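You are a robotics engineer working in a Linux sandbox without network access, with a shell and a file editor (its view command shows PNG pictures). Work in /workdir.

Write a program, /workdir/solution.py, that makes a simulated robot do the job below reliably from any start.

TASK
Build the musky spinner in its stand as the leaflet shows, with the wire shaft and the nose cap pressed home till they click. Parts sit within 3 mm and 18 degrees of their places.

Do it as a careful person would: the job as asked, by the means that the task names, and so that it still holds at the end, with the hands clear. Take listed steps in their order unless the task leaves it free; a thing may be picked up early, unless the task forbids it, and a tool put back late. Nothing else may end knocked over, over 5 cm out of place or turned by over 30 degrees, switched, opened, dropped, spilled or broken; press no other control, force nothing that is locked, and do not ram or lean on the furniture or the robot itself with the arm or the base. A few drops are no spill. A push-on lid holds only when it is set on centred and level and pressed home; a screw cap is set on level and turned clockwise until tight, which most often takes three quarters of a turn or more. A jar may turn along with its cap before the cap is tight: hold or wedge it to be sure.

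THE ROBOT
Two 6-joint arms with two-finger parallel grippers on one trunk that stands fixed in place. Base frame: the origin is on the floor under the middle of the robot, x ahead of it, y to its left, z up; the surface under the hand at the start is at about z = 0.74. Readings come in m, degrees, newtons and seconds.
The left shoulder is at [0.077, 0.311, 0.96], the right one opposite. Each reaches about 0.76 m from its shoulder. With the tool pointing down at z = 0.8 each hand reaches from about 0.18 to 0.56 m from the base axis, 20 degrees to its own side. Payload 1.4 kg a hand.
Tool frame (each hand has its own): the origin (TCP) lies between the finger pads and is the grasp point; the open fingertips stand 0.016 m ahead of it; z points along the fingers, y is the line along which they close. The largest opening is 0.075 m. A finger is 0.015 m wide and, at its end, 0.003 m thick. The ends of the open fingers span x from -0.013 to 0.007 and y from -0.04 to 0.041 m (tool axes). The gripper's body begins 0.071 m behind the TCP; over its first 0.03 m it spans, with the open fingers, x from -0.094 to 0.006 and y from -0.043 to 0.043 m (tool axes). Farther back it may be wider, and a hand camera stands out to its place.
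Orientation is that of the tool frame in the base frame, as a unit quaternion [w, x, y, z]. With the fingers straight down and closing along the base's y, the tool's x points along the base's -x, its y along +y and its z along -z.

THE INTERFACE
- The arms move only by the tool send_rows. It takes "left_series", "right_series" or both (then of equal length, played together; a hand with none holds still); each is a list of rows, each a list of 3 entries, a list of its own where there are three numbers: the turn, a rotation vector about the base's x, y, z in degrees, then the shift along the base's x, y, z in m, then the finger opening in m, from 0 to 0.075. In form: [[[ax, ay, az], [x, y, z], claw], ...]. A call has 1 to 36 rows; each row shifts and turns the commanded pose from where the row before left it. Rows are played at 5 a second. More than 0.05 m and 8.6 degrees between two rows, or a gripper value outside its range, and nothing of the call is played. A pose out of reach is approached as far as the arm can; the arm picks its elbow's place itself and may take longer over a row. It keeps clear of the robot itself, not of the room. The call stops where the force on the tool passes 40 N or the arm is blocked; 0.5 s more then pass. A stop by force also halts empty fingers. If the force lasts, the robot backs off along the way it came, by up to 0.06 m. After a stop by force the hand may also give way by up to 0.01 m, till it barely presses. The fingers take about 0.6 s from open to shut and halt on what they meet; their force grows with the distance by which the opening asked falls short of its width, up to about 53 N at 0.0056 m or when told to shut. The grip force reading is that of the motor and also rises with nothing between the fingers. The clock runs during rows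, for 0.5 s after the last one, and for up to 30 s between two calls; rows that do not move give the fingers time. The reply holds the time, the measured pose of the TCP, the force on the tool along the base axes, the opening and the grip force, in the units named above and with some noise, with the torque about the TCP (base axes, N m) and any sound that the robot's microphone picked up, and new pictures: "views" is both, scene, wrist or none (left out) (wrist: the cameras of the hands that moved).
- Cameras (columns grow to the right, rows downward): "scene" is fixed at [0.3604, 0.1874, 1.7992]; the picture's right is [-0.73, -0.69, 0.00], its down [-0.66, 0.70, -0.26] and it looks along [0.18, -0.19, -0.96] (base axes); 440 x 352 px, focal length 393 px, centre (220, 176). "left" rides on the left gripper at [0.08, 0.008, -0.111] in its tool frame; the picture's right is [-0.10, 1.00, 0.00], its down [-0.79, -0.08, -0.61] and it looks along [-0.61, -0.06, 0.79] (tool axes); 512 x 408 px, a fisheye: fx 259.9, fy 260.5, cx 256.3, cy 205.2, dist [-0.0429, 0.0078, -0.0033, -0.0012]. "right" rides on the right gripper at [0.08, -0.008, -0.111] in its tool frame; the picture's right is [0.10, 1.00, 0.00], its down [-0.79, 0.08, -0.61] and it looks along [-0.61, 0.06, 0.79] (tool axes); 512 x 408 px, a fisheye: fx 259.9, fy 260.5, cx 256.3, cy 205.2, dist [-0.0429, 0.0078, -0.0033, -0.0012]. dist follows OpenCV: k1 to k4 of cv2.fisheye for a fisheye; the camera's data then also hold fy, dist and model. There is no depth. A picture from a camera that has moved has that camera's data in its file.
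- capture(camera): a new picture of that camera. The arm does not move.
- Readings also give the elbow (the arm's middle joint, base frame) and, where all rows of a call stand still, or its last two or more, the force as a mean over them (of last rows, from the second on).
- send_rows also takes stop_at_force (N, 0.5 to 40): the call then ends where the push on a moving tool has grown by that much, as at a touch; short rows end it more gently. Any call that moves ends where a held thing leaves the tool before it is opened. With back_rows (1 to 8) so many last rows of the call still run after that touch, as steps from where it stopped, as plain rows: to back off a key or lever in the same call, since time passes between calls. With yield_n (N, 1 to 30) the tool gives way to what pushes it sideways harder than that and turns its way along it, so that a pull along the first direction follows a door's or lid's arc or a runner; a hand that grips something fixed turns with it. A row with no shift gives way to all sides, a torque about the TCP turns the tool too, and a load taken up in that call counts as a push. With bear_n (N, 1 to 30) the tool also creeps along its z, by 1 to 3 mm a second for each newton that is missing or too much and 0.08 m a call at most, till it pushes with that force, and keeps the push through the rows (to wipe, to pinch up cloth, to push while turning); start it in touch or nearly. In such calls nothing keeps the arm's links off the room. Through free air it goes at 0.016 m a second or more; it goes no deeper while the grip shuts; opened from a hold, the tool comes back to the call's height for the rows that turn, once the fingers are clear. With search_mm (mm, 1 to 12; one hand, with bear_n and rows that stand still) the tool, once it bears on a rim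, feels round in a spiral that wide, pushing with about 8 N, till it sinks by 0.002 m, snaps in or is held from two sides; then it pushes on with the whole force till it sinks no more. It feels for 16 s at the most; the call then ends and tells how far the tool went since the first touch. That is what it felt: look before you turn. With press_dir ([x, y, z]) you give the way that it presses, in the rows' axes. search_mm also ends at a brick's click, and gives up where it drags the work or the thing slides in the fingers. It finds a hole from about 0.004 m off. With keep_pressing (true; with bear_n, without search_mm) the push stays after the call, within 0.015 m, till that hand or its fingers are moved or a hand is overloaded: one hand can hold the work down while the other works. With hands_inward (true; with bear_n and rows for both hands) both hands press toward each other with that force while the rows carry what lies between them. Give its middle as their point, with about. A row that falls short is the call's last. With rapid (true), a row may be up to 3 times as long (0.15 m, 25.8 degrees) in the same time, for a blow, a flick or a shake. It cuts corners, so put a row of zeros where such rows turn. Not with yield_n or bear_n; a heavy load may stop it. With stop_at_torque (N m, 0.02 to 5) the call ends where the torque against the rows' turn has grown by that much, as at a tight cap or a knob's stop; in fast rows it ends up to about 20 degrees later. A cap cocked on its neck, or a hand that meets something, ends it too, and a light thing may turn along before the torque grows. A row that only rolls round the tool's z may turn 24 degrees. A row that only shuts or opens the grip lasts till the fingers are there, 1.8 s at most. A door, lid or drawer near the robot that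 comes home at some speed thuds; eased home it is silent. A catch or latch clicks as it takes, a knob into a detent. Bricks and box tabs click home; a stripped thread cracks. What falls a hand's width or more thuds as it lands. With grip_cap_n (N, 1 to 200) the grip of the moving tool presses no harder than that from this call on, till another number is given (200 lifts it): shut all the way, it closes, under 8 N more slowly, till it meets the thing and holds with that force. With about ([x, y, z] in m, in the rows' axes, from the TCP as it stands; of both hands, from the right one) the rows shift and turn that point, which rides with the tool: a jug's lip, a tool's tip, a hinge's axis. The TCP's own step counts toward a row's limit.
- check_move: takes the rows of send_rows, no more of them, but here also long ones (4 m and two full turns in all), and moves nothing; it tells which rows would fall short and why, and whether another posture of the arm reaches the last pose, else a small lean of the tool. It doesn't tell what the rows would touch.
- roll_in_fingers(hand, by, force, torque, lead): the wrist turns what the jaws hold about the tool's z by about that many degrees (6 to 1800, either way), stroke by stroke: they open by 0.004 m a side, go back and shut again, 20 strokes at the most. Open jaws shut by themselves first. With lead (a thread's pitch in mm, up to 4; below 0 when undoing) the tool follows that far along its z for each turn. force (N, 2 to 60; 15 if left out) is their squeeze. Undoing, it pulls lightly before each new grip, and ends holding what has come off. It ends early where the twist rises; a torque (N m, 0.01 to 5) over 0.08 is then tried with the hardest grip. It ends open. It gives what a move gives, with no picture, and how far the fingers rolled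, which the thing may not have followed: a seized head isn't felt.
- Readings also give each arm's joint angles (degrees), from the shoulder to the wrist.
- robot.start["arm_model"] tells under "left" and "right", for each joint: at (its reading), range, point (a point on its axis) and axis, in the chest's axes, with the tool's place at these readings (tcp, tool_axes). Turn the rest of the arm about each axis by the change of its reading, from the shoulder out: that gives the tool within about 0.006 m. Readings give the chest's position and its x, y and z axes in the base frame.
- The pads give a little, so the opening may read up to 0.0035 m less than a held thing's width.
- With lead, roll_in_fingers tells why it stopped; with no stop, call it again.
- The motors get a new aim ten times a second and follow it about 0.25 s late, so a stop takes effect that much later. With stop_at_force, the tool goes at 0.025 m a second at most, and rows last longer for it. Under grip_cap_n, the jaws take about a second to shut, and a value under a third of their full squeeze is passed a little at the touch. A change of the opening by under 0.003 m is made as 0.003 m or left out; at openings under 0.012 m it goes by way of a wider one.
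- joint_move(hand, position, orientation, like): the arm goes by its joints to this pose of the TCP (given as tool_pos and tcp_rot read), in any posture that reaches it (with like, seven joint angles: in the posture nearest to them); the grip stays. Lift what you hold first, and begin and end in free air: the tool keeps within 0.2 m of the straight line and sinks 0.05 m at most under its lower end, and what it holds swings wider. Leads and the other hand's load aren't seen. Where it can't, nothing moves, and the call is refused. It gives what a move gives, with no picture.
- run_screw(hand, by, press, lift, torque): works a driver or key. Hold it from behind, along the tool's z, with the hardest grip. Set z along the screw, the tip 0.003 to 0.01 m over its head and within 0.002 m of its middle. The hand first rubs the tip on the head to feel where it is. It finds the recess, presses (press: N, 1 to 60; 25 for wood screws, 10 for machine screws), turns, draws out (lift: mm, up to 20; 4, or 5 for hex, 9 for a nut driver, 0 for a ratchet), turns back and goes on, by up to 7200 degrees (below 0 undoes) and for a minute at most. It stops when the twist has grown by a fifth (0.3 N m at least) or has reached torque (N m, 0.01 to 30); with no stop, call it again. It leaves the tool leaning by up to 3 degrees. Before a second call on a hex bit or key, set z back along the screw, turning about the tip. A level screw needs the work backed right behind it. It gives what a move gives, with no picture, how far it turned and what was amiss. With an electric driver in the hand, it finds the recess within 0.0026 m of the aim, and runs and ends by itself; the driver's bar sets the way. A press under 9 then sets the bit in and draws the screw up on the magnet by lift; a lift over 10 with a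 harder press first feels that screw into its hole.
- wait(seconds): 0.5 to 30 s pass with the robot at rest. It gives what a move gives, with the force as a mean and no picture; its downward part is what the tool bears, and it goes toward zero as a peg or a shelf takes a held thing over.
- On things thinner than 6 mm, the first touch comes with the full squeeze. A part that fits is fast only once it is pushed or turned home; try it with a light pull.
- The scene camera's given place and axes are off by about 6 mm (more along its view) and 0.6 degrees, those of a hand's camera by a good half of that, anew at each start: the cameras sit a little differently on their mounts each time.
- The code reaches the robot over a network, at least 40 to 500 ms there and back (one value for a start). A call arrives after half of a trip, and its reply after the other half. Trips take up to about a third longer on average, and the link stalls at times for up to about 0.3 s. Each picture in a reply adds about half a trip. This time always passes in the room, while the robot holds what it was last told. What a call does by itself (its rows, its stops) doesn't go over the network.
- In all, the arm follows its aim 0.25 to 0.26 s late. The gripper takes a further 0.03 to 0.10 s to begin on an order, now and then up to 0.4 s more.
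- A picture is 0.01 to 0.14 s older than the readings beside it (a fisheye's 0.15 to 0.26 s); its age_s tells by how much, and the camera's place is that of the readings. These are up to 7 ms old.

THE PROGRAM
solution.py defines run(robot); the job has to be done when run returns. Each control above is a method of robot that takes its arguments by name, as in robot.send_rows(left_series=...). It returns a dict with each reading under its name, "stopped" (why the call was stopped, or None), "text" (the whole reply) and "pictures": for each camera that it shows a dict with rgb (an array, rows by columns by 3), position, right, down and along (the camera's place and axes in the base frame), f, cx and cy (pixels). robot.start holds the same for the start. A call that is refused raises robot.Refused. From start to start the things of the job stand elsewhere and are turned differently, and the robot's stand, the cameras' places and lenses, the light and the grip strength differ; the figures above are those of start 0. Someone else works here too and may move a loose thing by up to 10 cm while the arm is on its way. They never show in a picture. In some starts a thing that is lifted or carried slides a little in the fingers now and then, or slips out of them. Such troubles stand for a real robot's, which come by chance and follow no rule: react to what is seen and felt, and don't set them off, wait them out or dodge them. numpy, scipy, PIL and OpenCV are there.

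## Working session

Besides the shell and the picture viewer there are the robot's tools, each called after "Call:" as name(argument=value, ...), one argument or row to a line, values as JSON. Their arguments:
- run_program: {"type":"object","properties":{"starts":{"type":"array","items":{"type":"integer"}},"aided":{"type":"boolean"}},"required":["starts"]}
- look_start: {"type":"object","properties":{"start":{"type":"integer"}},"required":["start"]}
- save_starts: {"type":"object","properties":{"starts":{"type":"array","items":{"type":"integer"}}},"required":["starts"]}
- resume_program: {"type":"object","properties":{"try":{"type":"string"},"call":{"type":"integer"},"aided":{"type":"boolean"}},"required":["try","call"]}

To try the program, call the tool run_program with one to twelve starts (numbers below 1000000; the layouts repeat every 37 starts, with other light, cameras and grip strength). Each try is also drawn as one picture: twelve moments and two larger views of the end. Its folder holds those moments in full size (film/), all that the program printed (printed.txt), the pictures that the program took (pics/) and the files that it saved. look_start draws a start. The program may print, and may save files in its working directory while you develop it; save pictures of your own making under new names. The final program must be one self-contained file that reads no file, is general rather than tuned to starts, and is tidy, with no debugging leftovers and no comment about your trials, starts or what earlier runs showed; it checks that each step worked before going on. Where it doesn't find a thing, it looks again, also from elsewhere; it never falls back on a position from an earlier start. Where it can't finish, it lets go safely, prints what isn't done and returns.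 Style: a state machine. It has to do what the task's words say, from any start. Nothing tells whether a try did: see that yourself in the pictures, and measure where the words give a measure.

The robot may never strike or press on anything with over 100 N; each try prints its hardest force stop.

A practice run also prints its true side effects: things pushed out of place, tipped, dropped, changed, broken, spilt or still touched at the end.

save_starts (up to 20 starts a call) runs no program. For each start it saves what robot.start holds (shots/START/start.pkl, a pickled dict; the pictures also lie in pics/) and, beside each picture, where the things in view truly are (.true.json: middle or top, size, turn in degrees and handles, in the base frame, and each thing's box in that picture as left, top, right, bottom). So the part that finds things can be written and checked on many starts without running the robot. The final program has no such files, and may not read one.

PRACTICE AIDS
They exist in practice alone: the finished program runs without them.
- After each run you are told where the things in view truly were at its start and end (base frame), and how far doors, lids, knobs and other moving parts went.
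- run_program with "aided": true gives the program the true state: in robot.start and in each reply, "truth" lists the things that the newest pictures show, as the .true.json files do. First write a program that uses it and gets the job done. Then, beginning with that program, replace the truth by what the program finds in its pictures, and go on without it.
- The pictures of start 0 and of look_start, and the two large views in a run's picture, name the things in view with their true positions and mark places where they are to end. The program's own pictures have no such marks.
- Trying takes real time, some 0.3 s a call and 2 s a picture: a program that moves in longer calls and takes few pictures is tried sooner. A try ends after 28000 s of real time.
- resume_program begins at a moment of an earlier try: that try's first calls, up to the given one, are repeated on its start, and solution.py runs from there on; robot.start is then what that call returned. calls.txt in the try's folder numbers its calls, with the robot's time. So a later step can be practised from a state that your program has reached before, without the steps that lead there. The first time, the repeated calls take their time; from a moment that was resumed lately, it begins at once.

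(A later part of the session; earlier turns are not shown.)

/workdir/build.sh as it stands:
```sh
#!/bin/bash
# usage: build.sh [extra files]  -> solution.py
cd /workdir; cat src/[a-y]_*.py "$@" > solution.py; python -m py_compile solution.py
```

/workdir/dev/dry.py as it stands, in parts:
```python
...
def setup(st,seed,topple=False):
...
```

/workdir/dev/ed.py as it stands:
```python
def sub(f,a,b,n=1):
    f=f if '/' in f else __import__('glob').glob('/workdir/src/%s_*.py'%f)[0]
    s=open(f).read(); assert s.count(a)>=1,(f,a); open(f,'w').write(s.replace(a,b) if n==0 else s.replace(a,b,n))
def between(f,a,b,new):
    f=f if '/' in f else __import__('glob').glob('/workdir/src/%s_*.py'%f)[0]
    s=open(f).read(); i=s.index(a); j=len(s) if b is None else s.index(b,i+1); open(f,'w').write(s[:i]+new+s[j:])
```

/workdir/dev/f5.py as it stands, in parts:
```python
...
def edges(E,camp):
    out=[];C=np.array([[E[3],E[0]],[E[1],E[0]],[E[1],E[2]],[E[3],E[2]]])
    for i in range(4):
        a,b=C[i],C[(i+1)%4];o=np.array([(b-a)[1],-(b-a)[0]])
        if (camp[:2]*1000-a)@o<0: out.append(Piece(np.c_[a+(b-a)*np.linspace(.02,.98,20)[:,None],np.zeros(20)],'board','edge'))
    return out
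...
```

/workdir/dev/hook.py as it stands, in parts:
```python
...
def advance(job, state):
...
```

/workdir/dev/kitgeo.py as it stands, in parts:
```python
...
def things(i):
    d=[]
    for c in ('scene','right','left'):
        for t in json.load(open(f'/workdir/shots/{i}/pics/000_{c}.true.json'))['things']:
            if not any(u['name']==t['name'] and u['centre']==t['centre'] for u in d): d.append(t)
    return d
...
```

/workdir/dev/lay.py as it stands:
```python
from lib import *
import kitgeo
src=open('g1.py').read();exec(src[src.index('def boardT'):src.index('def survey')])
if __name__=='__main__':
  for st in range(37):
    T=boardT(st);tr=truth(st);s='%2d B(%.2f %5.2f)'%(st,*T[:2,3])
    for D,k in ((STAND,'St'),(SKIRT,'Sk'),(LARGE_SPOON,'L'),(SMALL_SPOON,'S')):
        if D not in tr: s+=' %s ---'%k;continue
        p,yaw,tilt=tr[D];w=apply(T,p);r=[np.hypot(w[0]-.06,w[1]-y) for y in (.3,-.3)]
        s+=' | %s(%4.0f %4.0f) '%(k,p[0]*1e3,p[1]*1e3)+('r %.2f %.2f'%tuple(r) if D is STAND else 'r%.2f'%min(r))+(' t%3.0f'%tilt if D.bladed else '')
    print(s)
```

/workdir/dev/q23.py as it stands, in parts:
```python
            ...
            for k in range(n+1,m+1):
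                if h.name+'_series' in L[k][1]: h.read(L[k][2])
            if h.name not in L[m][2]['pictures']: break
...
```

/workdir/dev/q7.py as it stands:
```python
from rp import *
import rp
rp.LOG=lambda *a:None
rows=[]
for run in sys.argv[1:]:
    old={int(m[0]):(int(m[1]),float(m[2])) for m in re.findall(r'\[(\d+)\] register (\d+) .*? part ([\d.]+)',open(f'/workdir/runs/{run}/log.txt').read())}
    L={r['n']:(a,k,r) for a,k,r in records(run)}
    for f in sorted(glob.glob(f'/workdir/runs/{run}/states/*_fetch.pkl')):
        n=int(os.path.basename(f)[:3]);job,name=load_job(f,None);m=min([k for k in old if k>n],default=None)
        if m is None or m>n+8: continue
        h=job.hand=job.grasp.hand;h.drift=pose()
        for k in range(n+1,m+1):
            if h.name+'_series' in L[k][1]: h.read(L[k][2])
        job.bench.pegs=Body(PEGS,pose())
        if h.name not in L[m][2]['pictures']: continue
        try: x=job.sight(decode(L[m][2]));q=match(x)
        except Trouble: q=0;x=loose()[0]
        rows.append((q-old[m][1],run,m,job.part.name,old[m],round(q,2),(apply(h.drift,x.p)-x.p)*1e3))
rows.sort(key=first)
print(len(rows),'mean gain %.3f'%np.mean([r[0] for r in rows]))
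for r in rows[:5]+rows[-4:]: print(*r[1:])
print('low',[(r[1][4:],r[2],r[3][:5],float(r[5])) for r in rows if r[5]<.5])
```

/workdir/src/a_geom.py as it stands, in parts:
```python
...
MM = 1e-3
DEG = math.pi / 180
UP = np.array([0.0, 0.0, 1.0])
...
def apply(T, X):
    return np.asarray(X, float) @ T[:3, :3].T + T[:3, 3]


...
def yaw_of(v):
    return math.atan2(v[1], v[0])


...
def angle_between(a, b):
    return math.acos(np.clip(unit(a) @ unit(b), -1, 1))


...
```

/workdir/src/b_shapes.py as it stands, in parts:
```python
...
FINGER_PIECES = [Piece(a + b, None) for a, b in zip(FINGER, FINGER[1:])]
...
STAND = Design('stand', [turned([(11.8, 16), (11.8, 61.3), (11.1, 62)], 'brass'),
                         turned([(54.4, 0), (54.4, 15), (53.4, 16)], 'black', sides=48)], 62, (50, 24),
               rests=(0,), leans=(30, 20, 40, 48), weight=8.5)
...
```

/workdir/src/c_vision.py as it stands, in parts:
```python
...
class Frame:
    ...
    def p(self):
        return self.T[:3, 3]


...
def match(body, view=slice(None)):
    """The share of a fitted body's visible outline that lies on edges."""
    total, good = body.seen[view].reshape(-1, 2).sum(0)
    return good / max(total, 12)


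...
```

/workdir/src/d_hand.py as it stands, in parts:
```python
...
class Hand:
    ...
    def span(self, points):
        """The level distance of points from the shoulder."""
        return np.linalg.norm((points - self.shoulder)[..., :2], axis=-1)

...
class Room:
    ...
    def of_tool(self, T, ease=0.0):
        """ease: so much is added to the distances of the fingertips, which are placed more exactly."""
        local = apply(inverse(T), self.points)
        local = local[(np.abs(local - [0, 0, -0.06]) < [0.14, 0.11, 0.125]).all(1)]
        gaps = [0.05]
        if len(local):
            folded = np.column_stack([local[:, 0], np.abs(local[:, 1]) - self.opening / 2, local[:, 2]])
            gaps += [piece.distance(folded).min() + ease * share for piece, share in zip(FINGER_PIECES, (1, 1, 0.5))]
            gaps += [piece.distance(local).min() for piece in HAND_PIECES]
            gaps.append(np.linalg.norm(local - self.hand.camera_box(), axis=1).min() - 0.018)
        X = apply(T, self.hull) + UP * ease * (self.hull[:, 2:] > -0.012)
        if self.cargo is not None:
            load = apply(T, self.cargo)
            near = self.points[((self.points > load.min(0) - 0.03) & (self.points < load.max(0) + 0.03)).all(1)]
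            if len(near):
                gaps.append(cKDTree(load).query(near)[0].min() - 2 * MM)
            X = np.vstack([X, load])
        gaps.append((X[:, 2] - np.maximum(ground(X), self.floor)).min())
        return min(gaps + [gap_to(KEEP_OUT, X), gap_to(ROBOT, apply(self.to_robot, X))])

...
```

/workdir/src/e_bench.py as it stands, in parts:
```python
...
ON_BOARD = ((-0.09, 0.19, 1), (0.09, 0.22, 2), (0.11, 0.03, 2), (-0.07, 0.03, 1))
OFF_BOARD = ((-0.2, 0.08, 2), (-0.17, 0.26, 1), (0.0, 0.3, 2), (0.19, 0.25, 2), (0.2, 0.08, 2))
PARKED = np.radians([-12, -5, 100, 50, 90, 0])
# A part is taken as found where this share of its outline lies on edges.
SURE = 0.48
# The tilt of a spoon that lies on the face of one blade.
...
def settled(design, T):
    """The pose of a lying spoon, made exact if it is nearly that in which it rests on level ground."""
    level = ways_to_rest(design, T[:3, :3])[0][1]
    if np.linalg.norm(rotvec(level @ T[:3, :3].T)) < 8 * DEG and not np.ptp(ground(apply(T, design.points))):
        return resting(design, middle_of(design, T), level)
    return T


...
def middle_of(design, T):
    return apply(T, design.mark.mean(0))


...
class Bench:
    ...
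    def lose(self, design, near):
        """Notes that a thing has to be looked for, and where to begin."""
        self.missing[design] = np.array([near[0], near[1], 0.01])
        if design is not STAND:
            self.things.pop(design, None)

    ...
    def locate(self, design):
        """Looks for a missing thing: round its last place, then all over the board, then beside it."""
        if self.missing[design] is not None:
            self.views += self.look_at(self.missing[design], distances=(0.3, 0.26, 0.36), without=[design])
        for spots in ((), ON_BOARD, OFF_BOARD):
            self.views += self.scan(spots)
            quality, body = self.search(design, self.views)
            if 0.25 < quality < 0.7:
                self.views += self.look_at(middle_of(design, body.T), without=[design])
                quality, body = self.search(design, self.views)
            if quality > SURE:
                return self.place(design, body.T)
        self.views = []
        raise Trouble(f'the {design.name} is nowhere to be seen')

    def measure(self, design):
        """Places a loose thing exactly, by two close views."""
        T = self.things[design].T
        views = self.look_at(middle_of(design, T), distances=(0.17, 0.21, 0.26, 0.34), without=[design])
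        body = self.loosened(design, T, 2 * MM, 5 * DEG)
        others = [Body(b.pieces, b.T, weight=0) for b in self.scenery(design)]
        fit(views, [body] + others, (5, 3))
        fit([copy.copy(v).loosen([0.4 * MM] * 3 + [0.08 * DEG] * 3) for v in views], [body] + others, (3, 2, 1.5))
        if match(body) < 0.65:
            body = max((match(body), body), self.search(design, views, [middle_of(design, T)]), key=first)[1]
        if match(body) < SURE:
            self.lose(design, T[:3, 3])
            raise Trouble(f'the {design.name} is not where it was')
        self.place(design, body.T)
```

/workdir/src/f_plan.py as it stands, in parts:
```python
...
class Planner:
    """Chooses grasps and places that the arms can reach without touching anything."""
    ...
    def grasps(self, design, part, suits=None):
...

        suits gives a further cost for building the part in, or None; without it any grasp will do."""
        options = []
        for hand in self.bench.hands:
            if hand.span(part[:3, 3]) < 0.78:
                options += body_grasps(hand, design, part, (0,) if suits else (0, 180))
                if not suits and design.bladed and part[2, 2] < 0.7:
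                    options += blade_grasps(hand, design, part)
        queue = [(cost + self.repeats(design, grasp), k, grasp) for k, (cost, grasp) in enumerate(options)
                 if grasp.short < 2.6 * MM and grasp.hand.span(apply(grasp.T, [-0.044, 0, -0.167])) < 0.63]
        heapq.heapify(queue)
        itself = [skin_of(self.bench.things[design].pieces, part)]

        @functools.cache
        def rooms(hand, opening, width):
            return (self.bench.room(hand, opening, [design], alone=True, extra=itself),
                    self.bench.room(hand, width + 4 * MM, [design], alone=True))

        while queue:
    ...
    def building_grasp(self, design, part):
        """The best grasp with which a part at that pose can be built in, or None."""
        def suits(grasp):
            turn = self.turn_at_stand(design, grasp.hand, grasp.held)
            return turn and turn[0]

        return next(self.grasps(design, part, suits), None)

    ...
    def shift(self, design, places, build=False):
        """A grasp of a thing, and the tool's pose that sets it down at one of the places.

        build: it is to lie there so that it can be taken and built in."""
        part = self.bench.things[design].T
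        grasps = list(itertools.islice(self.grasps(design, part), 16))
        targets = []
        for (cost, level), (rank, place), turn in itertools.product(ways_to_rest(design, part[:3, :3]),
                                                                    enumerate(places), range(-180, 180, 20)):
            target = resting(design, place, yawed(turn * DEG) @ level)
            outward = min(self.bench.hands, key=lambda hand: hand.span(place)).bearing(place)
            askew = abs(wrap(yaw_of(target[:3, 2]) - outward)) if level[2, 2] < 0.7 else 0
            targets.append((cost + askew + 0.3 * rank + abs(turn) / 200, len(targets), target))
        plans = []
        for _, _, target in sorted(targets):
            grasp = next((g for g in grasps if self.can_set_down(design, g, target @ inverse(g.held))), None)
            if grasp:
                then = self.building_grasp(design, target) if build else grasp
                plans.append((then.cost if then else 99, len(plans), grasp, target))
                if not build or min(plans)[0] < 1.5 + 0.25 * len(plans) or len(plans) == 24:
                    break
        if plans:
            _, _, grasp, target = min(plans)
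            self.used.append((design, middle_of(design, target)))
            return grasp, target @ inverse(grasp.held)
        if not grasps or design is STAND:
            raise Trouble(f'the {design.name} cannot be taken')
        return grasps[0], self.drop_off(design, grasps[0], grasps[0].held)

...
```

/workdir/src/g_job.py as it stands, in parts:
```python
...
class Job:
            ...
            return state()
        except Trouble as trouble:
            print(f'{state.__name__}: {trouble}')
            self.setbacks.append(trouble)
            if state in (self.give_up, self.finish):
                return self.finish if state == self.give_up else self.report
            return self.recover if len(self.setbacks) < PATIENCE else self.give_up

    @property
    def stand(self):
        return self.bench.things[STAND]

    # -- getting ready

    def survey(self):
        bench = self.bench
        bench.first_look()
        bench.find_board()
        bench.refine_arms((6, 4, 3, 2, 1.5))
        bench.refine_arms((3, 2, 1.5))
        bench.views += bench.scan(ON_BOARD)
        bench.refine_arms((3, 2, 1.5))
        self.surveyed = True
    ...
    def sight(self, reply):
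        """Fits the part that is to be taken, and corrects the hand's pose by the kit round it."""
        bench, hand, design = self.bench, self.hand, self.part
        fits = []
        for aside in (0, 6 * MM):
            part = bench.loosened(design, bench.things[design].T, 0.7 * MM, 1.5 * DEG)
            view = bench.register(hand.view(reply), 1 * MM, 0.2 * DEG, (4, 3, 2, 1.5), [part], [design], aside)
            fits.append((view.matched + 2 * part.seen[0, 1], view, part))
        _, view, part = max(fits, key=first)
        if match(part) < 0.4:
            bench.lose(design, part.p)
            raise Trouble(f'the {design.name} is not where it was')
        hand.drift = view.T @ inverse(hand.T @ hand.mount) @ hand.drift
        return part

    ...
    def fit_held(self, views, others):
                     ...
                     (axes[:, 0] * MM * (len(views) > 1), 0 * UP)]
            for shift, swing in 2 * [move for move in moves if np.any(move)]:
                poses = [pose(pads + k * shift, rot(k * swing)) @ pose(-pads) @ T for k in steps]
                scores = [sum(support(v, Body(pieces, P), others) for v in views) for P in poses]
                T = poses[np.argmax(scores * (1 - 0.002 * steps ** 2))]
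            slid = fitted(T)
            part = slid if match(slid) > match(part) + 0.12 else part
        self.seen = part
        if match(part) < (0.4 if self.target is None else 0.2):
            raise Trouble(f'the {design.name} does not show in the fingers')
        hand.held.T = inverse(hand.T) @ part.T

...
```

```bash
cd /workdir/dev && sed -i "s/if h.name+'_series' in L\[k\]\[1\]: h.read/if L[k][0]=='send_rows' and h.name+'_series' in L[k][1]: h.read/" q23.py q7.py && (timeout 550 python q23.py 033_start68 033_start76 033_start73 033_start65 033_start71 > /tmp/a.txt 2>&1 & timeout 550 python q23.py 033_start18 033_start19 033_start23 033_start24 033_start27 033_start33 > /tmp/b.txt 2>&1; wait); cat /tmp/a.txt; echo; cat /tmp/b.txt
```

```text
stand              n=4 true min 0.74 p10 0.75 med 0.77 | 12mm med 0.10 max 0.11 | 30mm med 0.03 max 0.05
wire shaft         n=5 true min 0.82 p10 0.85 med 0.89 | 12mm med 0.14 max 0.94 | 30mm med 0.10 max 0.24
skirt              n=5 true min 0.80 p10 0.81 med 0.85 | 12mm med 0.27 max 0.41 | 30mm med 0.19 max 0.26
bullet weight      n=5 true min 0.90 p10 0.90 med 0.90 | 12mm med 0.20 max 0.25 | 30mm med 0.20 max 0.25
first red bead     n=6 true min 0.56 p10 0.61 med 0.73 | 12mm med 0.14 max 0.33 | 30mm med 0.08 max 0.26
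brass body         n=5 true min 0.57 p10 0.62 med 0.84 | 12mm med 0.14 max 0.17 | 30mm med 0.13 max 0.29
green bead         n=5 true min 0.68 p10 0.70 med 0.83 | 12mm med 0.14 max 0.42 | 30mm med 0.09 max 0.33
large twin spoon   n=15 true min 0.45 p10 0.66 med 0.77 | 12mm med 0.15 max 0.25 | 30mm med 0.06 max 0.14
white bead         n=5 true min 0.63 p10 0.66 med 0.73 | 12mm med 0.13 max 0.24 | 30mm med 0.17 max 0.25
second red bead    n=5 true min 0.63 p10 0.63 med 0.81 | 12mm med 0.24 max 0.46 | 30mm med 0.18 max 0.40
small twin spoon   n=17 true min 0.32 p10 0.34 med 0.51 | 12mm med 0.16 max 0.29 | 30mm med 0.04 max 0.21
nose cap           n=4 true min 0.97 p10 0.98 med 1.00 | 12mm med 0.09 max 0.38 | 30mm med 0.14 max 0.20

stand              n=6 true min 0.64 p10 0.64 med 0.72 | 12mm med 0.08 max 0.19 | 30mm med 0.08 max 0.10
wire shaft         n=6 true min 0.83 p10 0.87 med 0.93 | 12mm med 0.13 max 0.18 | 30mm med 0.22 max 0.49
skirt              n=7 true min 0.09 p10 0.53 med 0.90 | 12mm med 0.19 max 0.34 | 30mm med 0.18 max 0.25
bullet weight      n=6 true min 0.72 p10 0.76 med 0.87 | 12mm med 0.21 max 0.45 | 30mm med 0.13 max 0.27
first red bead     n=6 true min 0.60 p10 0.65 med 0.84 | 12mm med 0.21 max 0.29 | 30mm med 0.14 max 0.22
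brass body         n=6 true min 0.66 p10 0.69 med 0.76 | 12mm med 0.15 max 0.43 | 30mm med 0.09 max 0.12
green bead         n=6 true min 0.61 p10 0.67 med 0.78 | 12mm med 0.22 max 0.45 | 30mm med 0.30 max 0.47
large twin spoon   n=24 true min 0.68 p10 0.72 med 0.79 | 12mm med 0.17 max 0.53 | 30mm med 0.08 max 0.21
white bead         n=5 true min 0.63 p10 0.64 med 0.73 | 12mm med 0.20 max 0.43 | 30mm med 0.05 max 0.28
second red bead    n=5 true min 0.52 p10 0.64 med 0.81 | 12mm med 0.15 max 0.37 | 30mm med 0.14 max 0.27
small twin spoon   n=10 true min 0.59 p10 0.59 med 0.65 | 12mm med 0.17 max 0.28 | 30mm med 0.07 max 0.19
nose cap           n=5 true min 0.97 p10 0.97 med 1.00 | 12mm med 0.08 max 0.14 | 30mm med 0.06 max 0.29
```

```bash
cd /workdir/dev && cat > _e.py <<'E'
from ed import *
sub('d',"zip(FINGER_PIECES, (1, 1, 0.5))","zip(FINGER_PIECES, (1, 0.75, 0))")
sub('f',"""        queue = [(cost + self.repeats(design, grasp), k, grasp) for k, (cost, grasp) in enumerate(options)
                 if grasp.short < 2.6 * MM and grasp.hand.span(apply(grasp.T, [-0.044, 0, -0.167])) < 0.63]
""","""        queue = [(cost + 2 * repeats, k, grasp) for k, (cost, grasp) in enumerate(options)
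                 if grasp.short < 2.6 * MM and grasp.hand.span(apply(grasp.T, [-0.044, 0, -0.167])) < 0.63
                 for repeats in [self.repeats(design, grasp)] if repeats < 2 or not suits]
""")
sub('g',"""        if match(part) < 0.4:
            bench.lose(design, part.p)""","""        if match(part) < (0.28 if design.bladed else 0.45) * self.strictness:
            bench.lose(design, part.p)""")
sub('g',"""        if match(part) < (0.4 if self.target is None else 0.2):
""","""        if match(part) < (0.3 if self.target is None and not design.tiny else 0.18) * self.strictness:
""")
sub('g',"""    # -- getting ready
""","""    @property
    def strictness(self):
        \"\"\"A part whose outline is faint, but which is found in the same place again and again, is taken as seen.\"\"\"
        return 0.88 ** len(self.setbacks)

    # -- getting ready
""")
sub('e',"""        for spots in ((), ON_BOARD, OFF_BOARD):
""","""        for spots, needed in (((), SURE), (ON_BOARD, SURE), (OFF_BOARD, LIKELY)):
""")
sub('e',"if quality > SURE:","if quality > needed:")
sub('e',"if match(body) < SURE:","if match(body) < LIKELY:")
sub('e',"""# A part is taken as found where this share of its outline lies on edges.
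SURE = 0.48""","""# The shares of a part's outline that lie on edges where it is surely, or likely, found.
SURE, LIKELY = 0.48, 0.4""")
E
python _e.py && cd .. && ./build.sh dev/hook.py && cat dev/drun.sh dev/dry.py && python dev/lay.py 2>/dev/null | head -40
```

```text
#!/bin/bash
# drun.sh seed [list]: dry run on two processors
cd /workdir/dev; L=${2:-range(37)}
timeout 560 python dry.py "list($L)[0::2]" $1 > /tmp/d0.txt 2>&1 &
timeout 560 python dry.py "list($L)[1::2]" $1 > /tmp/d1.txt 2>&1; wait
cat /tmp/d0.txt /tmp/d1.txt | sort -n -s | sed -E 's/ s[LR]5[07] bw[LR]5[07] frb[LR]50 bb[LR]50 gb[LR]50/ ../; s/ wb[LR]50 srb[LR]50/ ../' | cut -c1-200
"""planning-only dry run over the layouts: python dry.py first last"""
import sys,time,io,contextlib
from lay import *
V='-v' in sys.argv
class Fake:
    class Refused(Exception): pass
    def __init__(s,st): s.start=pickle.load(open(f'/workdir/shots/{st}/start.pkl','rb'))
def play_rows(h,aims,hold=0,picture=False,**o):
    if len(aims): h.aim=aims[-1];h.q=h.aim-h.lead(h.aim) if not h.burden else h.aim-h.lead(h.aim-h.lead(h.aim-h.lead(h.q)))
    h.opening=h.claw if h.claw>0 else max(.002,JOB[0].grasp.width-.001);h.clicked=True
    return {}
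def drive(h,path,free=True,opening=None,**o): h.claw=h.claw if opening is None else opening;h.q=h.aim=path[-1];h.opening=h.claw if h.claw>0 else h.opening;h.nrows+=len(path);return {}
Hand.play_rows=play_rows;Hand.drive=drive;Hand.bear=lambda h,w:None;Hand.nrows=0
Hand.sway=lambda h,s:h.pads;Hand.allowed=lambda *a:True
class DV:
    def __init__(s,h): s.T=h.T@h.mount;s.p=s.T[:3,3]
Hand.view=lambda h,reply=None:DV(h)
Bench.register=lambda b,v,*a,**k:v;Job.sight=lambda j,r:Body(j.bench.things[j.part].pieces,j.bench.things[j.part].T);Bench.follow_board=lambda b:None
def measure(b,d):
    if len(b.look_at(middle_of(d,b.things[d].T),distances=(0.17,0.21,0.26,0.34),without=[d]))<2: OUT.append('FEWVIEWS')
Bench.measure=measure
import lib;lib.match=lambda *a:1.0
Bench.find_bore=lambda *a:None;Job.fit_held=lambda *a:None;Job.observe=lambda *a:None
Job.fit_on_stand=lambda j,v,p:[np.zeros(6) for _ in p]
Job.press=lambda j:(OUT.append('F%d/%.0f'%(j.hand.strength(j.hand.q),wrap(yaw_of(j.hand.T[:3,2])-j.hand.bearing(j.stand.p))/DEG)),j.release)[1]
_post=Planner.post
def post(p,w,point,facing,*a):
    q=_post(p,w,point,facing,*a)
    if q is not None:
        c=apply(w.tool_at(q),w.mount[:3,3]);d=np.linalg.norm(c-point);a=abs(wrap(yaw_of(point-c)-facing))/DEG
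        if d>.26 or a<70: OUT.append('w%.0f/%.0f'%(d*100,a))
    return q
Planner.post=post
JOB=[None];OUT=[]
def setup(st,seed,topple=False):
    rng=np.random.default_rng(seed);job=JOB[0]=Job(Fake(st));b=job.bench;T=boardT(st);tr=truth(st)
    for h in b.hands:
        h.errors=Hand.USUAL+Hand.SPREAD*rng.normal(size=24)*np.r_[.3,.5,.5,.5,.5,.5,.2,.1,[.5]*16]
        h.frame=pose(-T[:3,3]);h.errors[0]+=0;h.q=np.radians([-12,-5,100,50,90,0])
    for D,(p,yaw,tilt) in tr.items():
        t=0 if tilt<45 or not D.bladed else [a for a in D.rests if a][0]
        if topple and D is LARGE_SPOON and t==0: t=110;p=p+yawed(rng.uniform(0,6.28))@[.025,0,0]
        b.place(D,resting(D,p,yawed(rng.uniform(0,2*math.pi) if D.bladed else 0)@rot([t*DEG,0,0])))
    job.surveyed=True;return job
if __name__=='__main__':
  a=[x for x in sys.argv[1:] if x[0]!='-'];seed=int(a[1]) if len(a)>1 else 0
  for st in eval(a[0]):
    job=setup(st,st+100*seed,(st+seed)%2);OUT[:]=[];state=job.arrange;t=time.time();n=0
    while state and n<150:
        k=len(job.setbacks);n+=1
        if state==job.fetch:
            g=job.grasp;OUT.append('%s%s%.0f%s'%(''.join(w[0] for w in job.part.name.split()),g.hand.name[0].upper(),angle_between(g.held[:3,2],-UP)/DEG,('*' if g.normal is None else '#') if job.target is not None else '')+('(%.1f)'%g.cost if g.cost>4 else ''))
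        name=state.__name__
        with contextlib.redirect_stdout(io.StringIO()): state=job.advance(state)
        if len(job.setbacks)>k: OUT.append('!!%s: %s'%(name,job.setbacks[-1]));break
    print(st,'%.0fs'%(time.time()-t),'r %.2f %.2f'%tuple(h.span(job.stand.p) for h in job.bench.hands),' '.join(OUT),flush=True)
```

```bash
cd /workdir/dev && (python dry.py "list(range(37))[0::2]" 3 > /tmp/d0.txt 2>&1 & python dry.py "list(range(37))[1::2]" 3 > /tmp/d1.txt 2>&1; wait); cat /tmp/d0.txt /tmp/d1.txt | sort -n -s | sed -E 's/ s[LR]5[07] bw[LR]5[07] frb[LR]50 bb[LR]50 gb[LR]50/ ../; s/ wb[LR]50 srb[LR]50/ ../' | cut -c1-200
```

```text
Still running in the background as job /tmp/bash_jobs.1000/e56388ebf41a (pid 12129).
```

```bash
cat /tmp/bash_jobs.1000/e56388ebf41a/stdout | cut -c1-170
```

```text
0 56s r 0.49 0.51 wsL58 F32/-7 .. ltsR134#(11.5) ltsL90 .. stsL77# stsL90 ncL50 F32/3
1 43s r 0.53 0.51 wsL58 F32/-1 sL57 stsL100# bwR57 frbR50 bbL50 gbR50 ltsR50 .. stsL82 ncL50 F32/-1
2 74s r 0.40 0.50 sL30* wsL58 F32/-34 .. ltsR68# ltsL112# ltsL90 .. stsL128# stsL90 ncL50 F32/-4
3 57s r 0.39 0.51 sL30* wsL58 F32/-39 .. ltsR50 .. stsL122# stsL90 ncL50 F32/1
4 106s r 0.44 0.49 sL30* wsL58 F32/-25 .. ltsL123#(10.9) ltsL114# ltsL125# ltsL116# ltsL114# ltsL90 .. stsL77# stsL90(4.1) ncL50 F32/-5
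5 40s r 0.48 0.51 sL30* wsL58 F32/-15 .. ltsR50 .. stsL134# stsL90 ncL50 F32/5
6 57s r 0.41 0.50 sL30* wsL58 F32/-37 .. ltsR84# ltsR90 .. stsL121# stsL90 ncL50 F32/3
7 52s r 0.45 0.48 sL30* wsL58 F32/-24 .. ltsR50 .. stsL129# stsL90 ncL50 F32/-4
8 53s r 0.41 0.51 sL30* wsL58 F30/-25 .. ltsR123# ltsL82 .. stsL111# stsL90 ncL50 F32/5
9 78s r 0.40 0.49 sL30* wsL58 F32/-35 .. ltsR132# ltsL112# ltsL90 .. stsL77# stsL90 ncL50 F32/5
10 56s r 0.43 0.47 stsL74* sL30* wsL58 F30/-21 .. ltsR82# ltsL82 .. stsL74 ncL50 F32/-1
11 40s r 0.38 0.52 wsL58 F32/-39 .. ltsL50 .. stsL129# stsL90 ncL50 F32/1
12 127s r 0.40 0.50 sL30* wsL58 F32/-36 .. ltsR95# ltsL136# ltsL110* ltsL115# ltsL104# ltsL90 .. stsR70# stsL111# stsL90 ncL50 F32/4
13 44s r 0.39 0.51 sL30* wsL58 F32/-37 .. ltsR50 .. stsL121# stsL90 ncL50 F32/3
14 61s r 0.40 0.50 sL30* wsL58 F30/-27 .. ltsL136# ltsL110* ltsL104# ltsL90 .. stsL74 ncL50 F32/3
15 42s r 0.39 0.52 sL30* wsL58 F32/-40 .. ltsR50 .. stsR134# stsL82 ncL50 F32/0
16 35s r 0.48 0.48 sR30* wsL58 F30/-12 .. ltsR82 .. !!choose: the small twin spoon cannot be taken
17 43s r 0.39 0.51 sL30* wsL58 F32/-37 .. ltsL50 .. stsL129# stsL90 ncL50 F32/3
18 76s r 0.36 0.50 sL30* wsL58 F32/-37 .. ltsR125# ltsR90(4.2) .. stsL110# stsL90 ncL50 F32/3
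19 47s r 0.43 0.47 stsL77# sL30* wsL58 F30/-20 .. ltsR50 .. stsL100* stsL90 ncL50 F32/-0
20 90s r 0.39 0.51 sL30* wsL58 F30/-29 .. ltsR134#(11.7) ltsL82 .. stsL82 ncL50 F32/1
21 42s r 0.40 0.51 ltsR50* sL30* wsL58 F32/-36 .. ltsL50 .. stsL110# stsL90(4.0) ncL50 F32/4
22 49s r 0.41 0.50 stsL110# sL30* wsL58 F32/-28 .. ltsL91# ltsL90 .. stsR100(4.3) ncL50 F32/2
23 56s r 0.40 0.51 sL30* wsL58 F30/-27 .. ltsR112# ltsL82 .. stsL111# stsL90 ncL50 F32/3
24 64s r 0.40 0.50 sL30* wsL58 F32/-36 .. ltsR132# ltsL112# ltsL90 .. stsL121# stsL90 ncL50 F32/4
25 82s r 0.40 0.51 sL30* wsL58 F32/-34 .. ltsR112# ltsL82 .. stsL110# stsL82 ncL50 F32/-4
26 50s r 0.43 0.48 sL30* wsL58 F32/-33 .. ltsR84# ltsR82 .. stsL121# stsR74(4.7) ncL50 F32/-3
27 76s r 0.38 0.52 ltsL50* sL30* wsL58 F30/-36 .. ltsL50 .. stsL91# stsL90 ncL50 F32/4
28 79s r 0.39 0.50 sL30* wsL58 F32/-36 .. ltsL141#(4.3) ltsL112# ltsL90 stsL77# .. stsL111# stsL90 ncL50 F32/4
29 47s r 0.40 0.51 sL30* wsL58 F32/-37 .. ltsL50 .. stsL110# stsL90 ncL50 F32/3
30 58s r 0.41 0.49 sL30* wsL58 F30/-24 .. ltsR90 .. stsL77# stsL90 ncL50 F32/-4
31 86s r 0.40 0.49 sL30* wsL58 F30/-27 .. ltsR50 .. stsL80# stsL90 ncL50 F32/3
32 81s r 0.42 0.50 sL30* wsL58 F30/-26 .. ltsR114# ltsR110* ltsL90 .. stsR100(5.2) ncL50 F32/4
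33 60s r 0.41 0.48 sR30* wsL58 F32/-34 .. ltsL50 .. stsL128# stsL90 ncL50 F32/-4
34 81s r 0.48 0.49 sR30* wsL58 F32/-13 sL57 bwL57 frbR50 bbL50 ltsR114# gbR50 ltsR132# ltsL112# ltsL90 .. stsL136#(7.7) stsL90 ncL50 F32/-3
35 43s r 0.47 0.50 ltsR58* sL30* wsL58 F32/-15 .. ltsL50 .. stsL77# stsL90 ncL50 F32/-5
36 69s r 0.46 0.51 sL30* wsL58 F32/-15 .. ltsR123# ltsL90 .. stsR121# stsL90 ncL50 F32/-5
```

```bash
cd /workdir/dev && cat > q24.py <<'E'
from dry import *
st,seed=int(sys.argv[1]),int(sys.argv[2])
if len(sys.argv)>3:
    import inspect
_shift=Planner.shift
def shift(p,d,places,build=False):
    part=p.bench.things[d].T
    g,T=_shift(p,d,places,build)
    tg=T@g.held
    then=p.building_grasp(d,settled(d,tg)) if build else None
    print(d.name,'from',middle_of(d,part)*1e3,'tilt %.0f yaw %.0f roll %.0f'%(angle_between(part[:3,2],UP)/DEG,yaw_of(part[:3,2])/DEG,np.degrees(np.arcsin(part[2,0]))),'->',middle_of(d,tg)*1e3,'tilt %.0f yaw %.0f roll %.0f'%(angle_between(tg[:3,2],UP)/DEG,yaw_of(tg[:3,2])/DEG,np.degrees(np.arcsin(tg[2,0]))),g.hand.name,'cost %.1f'%g.cost,'then',then and round(then.cost,1),'stand',p.bench.things[STAND].p*1e3,flush=True)
    return g,T
Planner.shift=shift
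job=setup(st,st+100*seed,(st+seed)%2);state=job.arrange;n=0
while state and n<150:
    n+=1;state=job.advance(state)
E
(python q24.py 12 3 > /tmp/a.txt 2>&1 & python q24.py 4 3 > /tmp/b.txt 2>&1; wait); cat /tmp/a.txt /tmp/b.txt
```

```text
stand from [ 43.7658 -42.1859  46.4333] tilt 0 yaw 0 roll 0 -> [-104.      -48.       46.4333] tilt 0 yaw 91 roll -0 left cost 0.7 then None stand [ 43.7658 -42.1859   0.    ]
large twin spoon from [ 111.0023 -275.2272   16.7257] tilt 110 yaw -138 roll 0 -> [  30.     -240.       16.7257] tilt 110 yaw -78 roll -0 right cost 3.0 then None stand [-103.9939  -47.9947    0.    ]
large twin spoon from [  29.9679 -240.0013   16.7257] tilt 110 yaw -78 roll 0 -> [-30.      60.      16.7257] tilt 110 yaw -58 roll 0 left cost 3.3 then None stand [-103.9939  -47.9947    0.    ]
large twin spoon from [-29.9991  59.9939  16.7257] tilt 110 yaw -58 roll 0 -> [-0.     45.     16.7257] tilt 110 yaw -18 roll -0 left cost 2.3 then None stand [-103.9939  -47.9947    0.    ]
large twin spoon from [-0.0045 45.0005 16.7257] tilt 110 yaw -18 roll 0 -> [  0.     225.      16.7257] tilt 110 yaw 2 roll 0 left cost 2.5 then None stand [-103.9939  -47.9947    0.    ]
large twin spoon from [ -0.0067 225.0112  16.7257] tilt 110 yaw 2 roll 0 -> [15.     15.     16.7257] tilt 110 yaw 62 roll 0 left cost 2.6 then 3.9 stand [-103.9939  -47.9947    0.    ]
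small twin spoon from [  15.8669 -134.0916   12.4517] tilt 104 yaw -173 roll 0 -> [ 15.     -15.      12.4517] tilt 104 yaw -93 roll -0 right cost 2.6 then None stand [-103.9939  -47.9947    0.    ]
small twin spoon from [ 14.9937 -15.0032  12.4517] tilt 104 yaw -93 roll 0 -> [-30.      60.      12.4517] tilt 104 yaw 27 roll -0 left cost 1.8 then 3.4 stand [-103.9939  -47.9947    0.    ]
The spinner is built.
stand from [-40.622    6.9577  46.4333] tilt 0 yaw 0 roll 0 -> [-112.      -48.       46.4333] tilt 0 yaw 23 roll 0 left cost 0.8 then None stand [-40.622    6.9577   0.    ]
large twin spoon from [ -21.8568 -293.4572    7.7257] tilt 110 yaw 53 roll 0 -> [-45.      60.      16.7257] tilt 110 yaw -7 roll 0 left cost 10.9 then None stand [-112.009  -48.002    0.   ]
large twin spoon from [-45.006   59.994   16.7257] tilt 110 yaw -7 roll 0 -> [-15.      45.      16.7257] tilt 110 yaw -7 roll -0 left cost 2.6 then None stand [-112.009  -48.002    0.   ]
large twin spoon from [-15.0036  44.9941  16.7257] tilt 110 yaw -7 roll 0 -> [15.     60.     16.7257] tilt 110 yaw -7 roll -0 left cost 2.8 then None stand [-112.009  -48.002    0.   ]
large twin spoon from [14.9956 59.9927 16.7257] tilt 110 yaw -7 roll 0 -> [ -0.     225.      16.7257] tilt 110 yaw -7 roll 0 left cost 3.5 then None stand [-112.009  -48.002    0.   ]
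large twin spoon from [ -0.0057 225.0063  16.7257] tilt 110 yaw -7 roll 0 -> [-135.      240.       16.7257] tilt 110 yaw -27 roll 0 left cost 2.7 then 3.5 stand [-112.009  -48.002    0.   ]
small twin spoon from [ 85.0697 192.8706  12.4517] tilt 104 yaw -151 roll 0 -> [  0.     225.      12.4517] tilt 104 yaw -71 roll -0 left cost 2.4 then 4.1 stand [-112.009  -48.002    0.   ]
The spinner is built.
```

```bash
cd /workdir/dev && sed -i 's/zip(FINGER_PIECES, (1, 0.75, 0))/zip(FINGER_PIECES, (1, 1, 0.5))/' ../src/d_hand.py && (python q24.py 12 3 > /tmp/a.txt 2>&1 & python q24.py 4 3 > /tmp/b.txt 2>&1; wait); sed -i 's/zip(FINGER_PIECES, (1, 1, 0.5))/zip(FINGER_PIECES, (1, 0.75, 0))/' ../src/d_hand.py; cat /tmp/a.txt /tmp/b.txt | grep -v ^stand | cut -c1-170
```

```text
large twin spoon from [ 111.0023 -275.2272   16.7257] tilt 110 yaw -138 roll 0 -> [  30.     -240.       16.7257] tilt 110 yaw 122 roll -0 right cost 2.9 then 3.5 stand [
small twin spoon from [  15.8669 -134.0916   12.4517] tilt 104 yaw -173 roll 0 -> [ 15.     -15.      12.4517] tilt 104 yaw -93 roll -0 right cost 2.6 then None stand [-1
small twin spoon from [ 14.9937 -15.0032  12.4517] tilt 104 yaw -93 roll 0 -> [-30.      60.      12.4517] tilt 104 yaw 27 roll -0 left cost 1.8 then 3.4 stand [-103.9939
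The spinner is built.
large twin spoon from [ -21.8568 -293.4572    7.7257] tilt 110 yaw 53 roll 0 -> [-45.      60.      16.7257] tilt 110 yaw -7 roll 0 left cost 10.9 then None stand [-112.0
large twin spoon from [-45.006   59.994   16.7257] tilt 110 yaw -7 roll 0 -> [-15.      45.      16.7257] tilt 110 yaw -7 roll -0 left cost 2.6 then None stand [-112.009 
large twin spoon from [-15.0036  44.9941  16.7257] tilt 110 yaw -7 roll 0 -> [15.     60.     16.7257] tilt 110 yaw -7 roll -0 left cost 2.8 then None stand [-112.009  -4
large twin spoon from [14.9956 59.9927 16.7257] tilt 110 yaw -7 roll 0 -> [ -0.     225.      16.7257] tilt 110 yaw -7 roll 0 left cost 3.5 then None stand [-112.009  -48
large twin spoon from [ -0.0057 225.0063  16.7257] tilt 110 yaw -7 roll 0 -> [-135.      240.       16.7257] tilt 110 yaw -27 roll 0 left cost 2.7 then 3.5 stand [-112.00
small twin spoon from [ 85.0697 192.8706  12.4517] tilt 104 yaw -151 roll 0 -> [-45.      60.      12.4517] tilt 104 yaw 69 roll 0 left cost 2.1 then 2.9 stand [-112.009 
The spinner is built.
```

```bash
cd /workdir/dev && cat > _e.py <<'E'
from ed import *
sub('f',"if not build or min(plans)[0] < 1.5 + 0.25 * len(plans) or len(plans) == 24:","if not build or min(plans)[0] < 1.5 + 0.25 * len(plans):")
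E
python _e.py; (time python q24.py 12 3 > /tmp/a.txt 2>&1 & python q24.py 4 3 > /tmp/b.txt 2>&1; wait); cat /tmp/a.txt /tmp/b.txt | grep -v ^stand | cut -c1-170
```

```text
large twin spoon from [ 111.0023 -275.2272   16.7257] tilt 110 yaw -138 roll 0 -> [  30.     -240.       16.7257] tilt 110 yaw -78 roll -0 right cost 3.0 then None stand 
large twin spoon from [  29.9679 -240.0013   16.7257] tilt 110 yaw -78 roll 0 -> [-30.      60.      16.7257] tilt 110 yaw -58 roll 0 left cost 3.3 then None stand [-103.
large twin spoon from [-29.9991  59.9939  16.7257] tilt 110 yaw -58 roll 0 -> [-0.     45.     16.7257] tilt 110 yaw 62 roll -0 left cost 2.3 then 3.3 stand [-103.9939  -
small twin spoon from [  15.8669 -134.0916   12.4517] tilt 104 yaw -173 roll 0 -> [ 15.     -15.      12.4517] tilt 104 yaw -93 roll -0 right cost 2.6 then None stand [-1
small twin spoon from [ 14.9937 -15.0032  12.4517] tilt 104 yaw -93 roll 0 -> [-30.      60.      12.4517] tilt 104 yaw 27 roll -0 left cost 1.8 then 3.4 stand [-103.9939
The spinner is built.
large twin spoon from [ -21.8568 -293.4572    7.7257] tilt 110 yaw 53 roll 0 -> [-45.      60.      16.7257] tilt 110 yaw 93 roll -0 left cost 10.9 then 3.5 stand [-112.0
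small twin spoon from [ 85.0697 192.8706  12.4517] tilt 104 yaw -151 roll 0 -> [  0.     225.      12.4517] tilt 104 yaw -71 roll -0 left cost 2.4 then 4.1 stand [-112.00
The spinner is built.
real	2m31.071s
user	2m31.021s
sys	0m0.315s
```

```bash
cd /workdir && ./build.sh dev/hook.py
```

```text
(no output)
```

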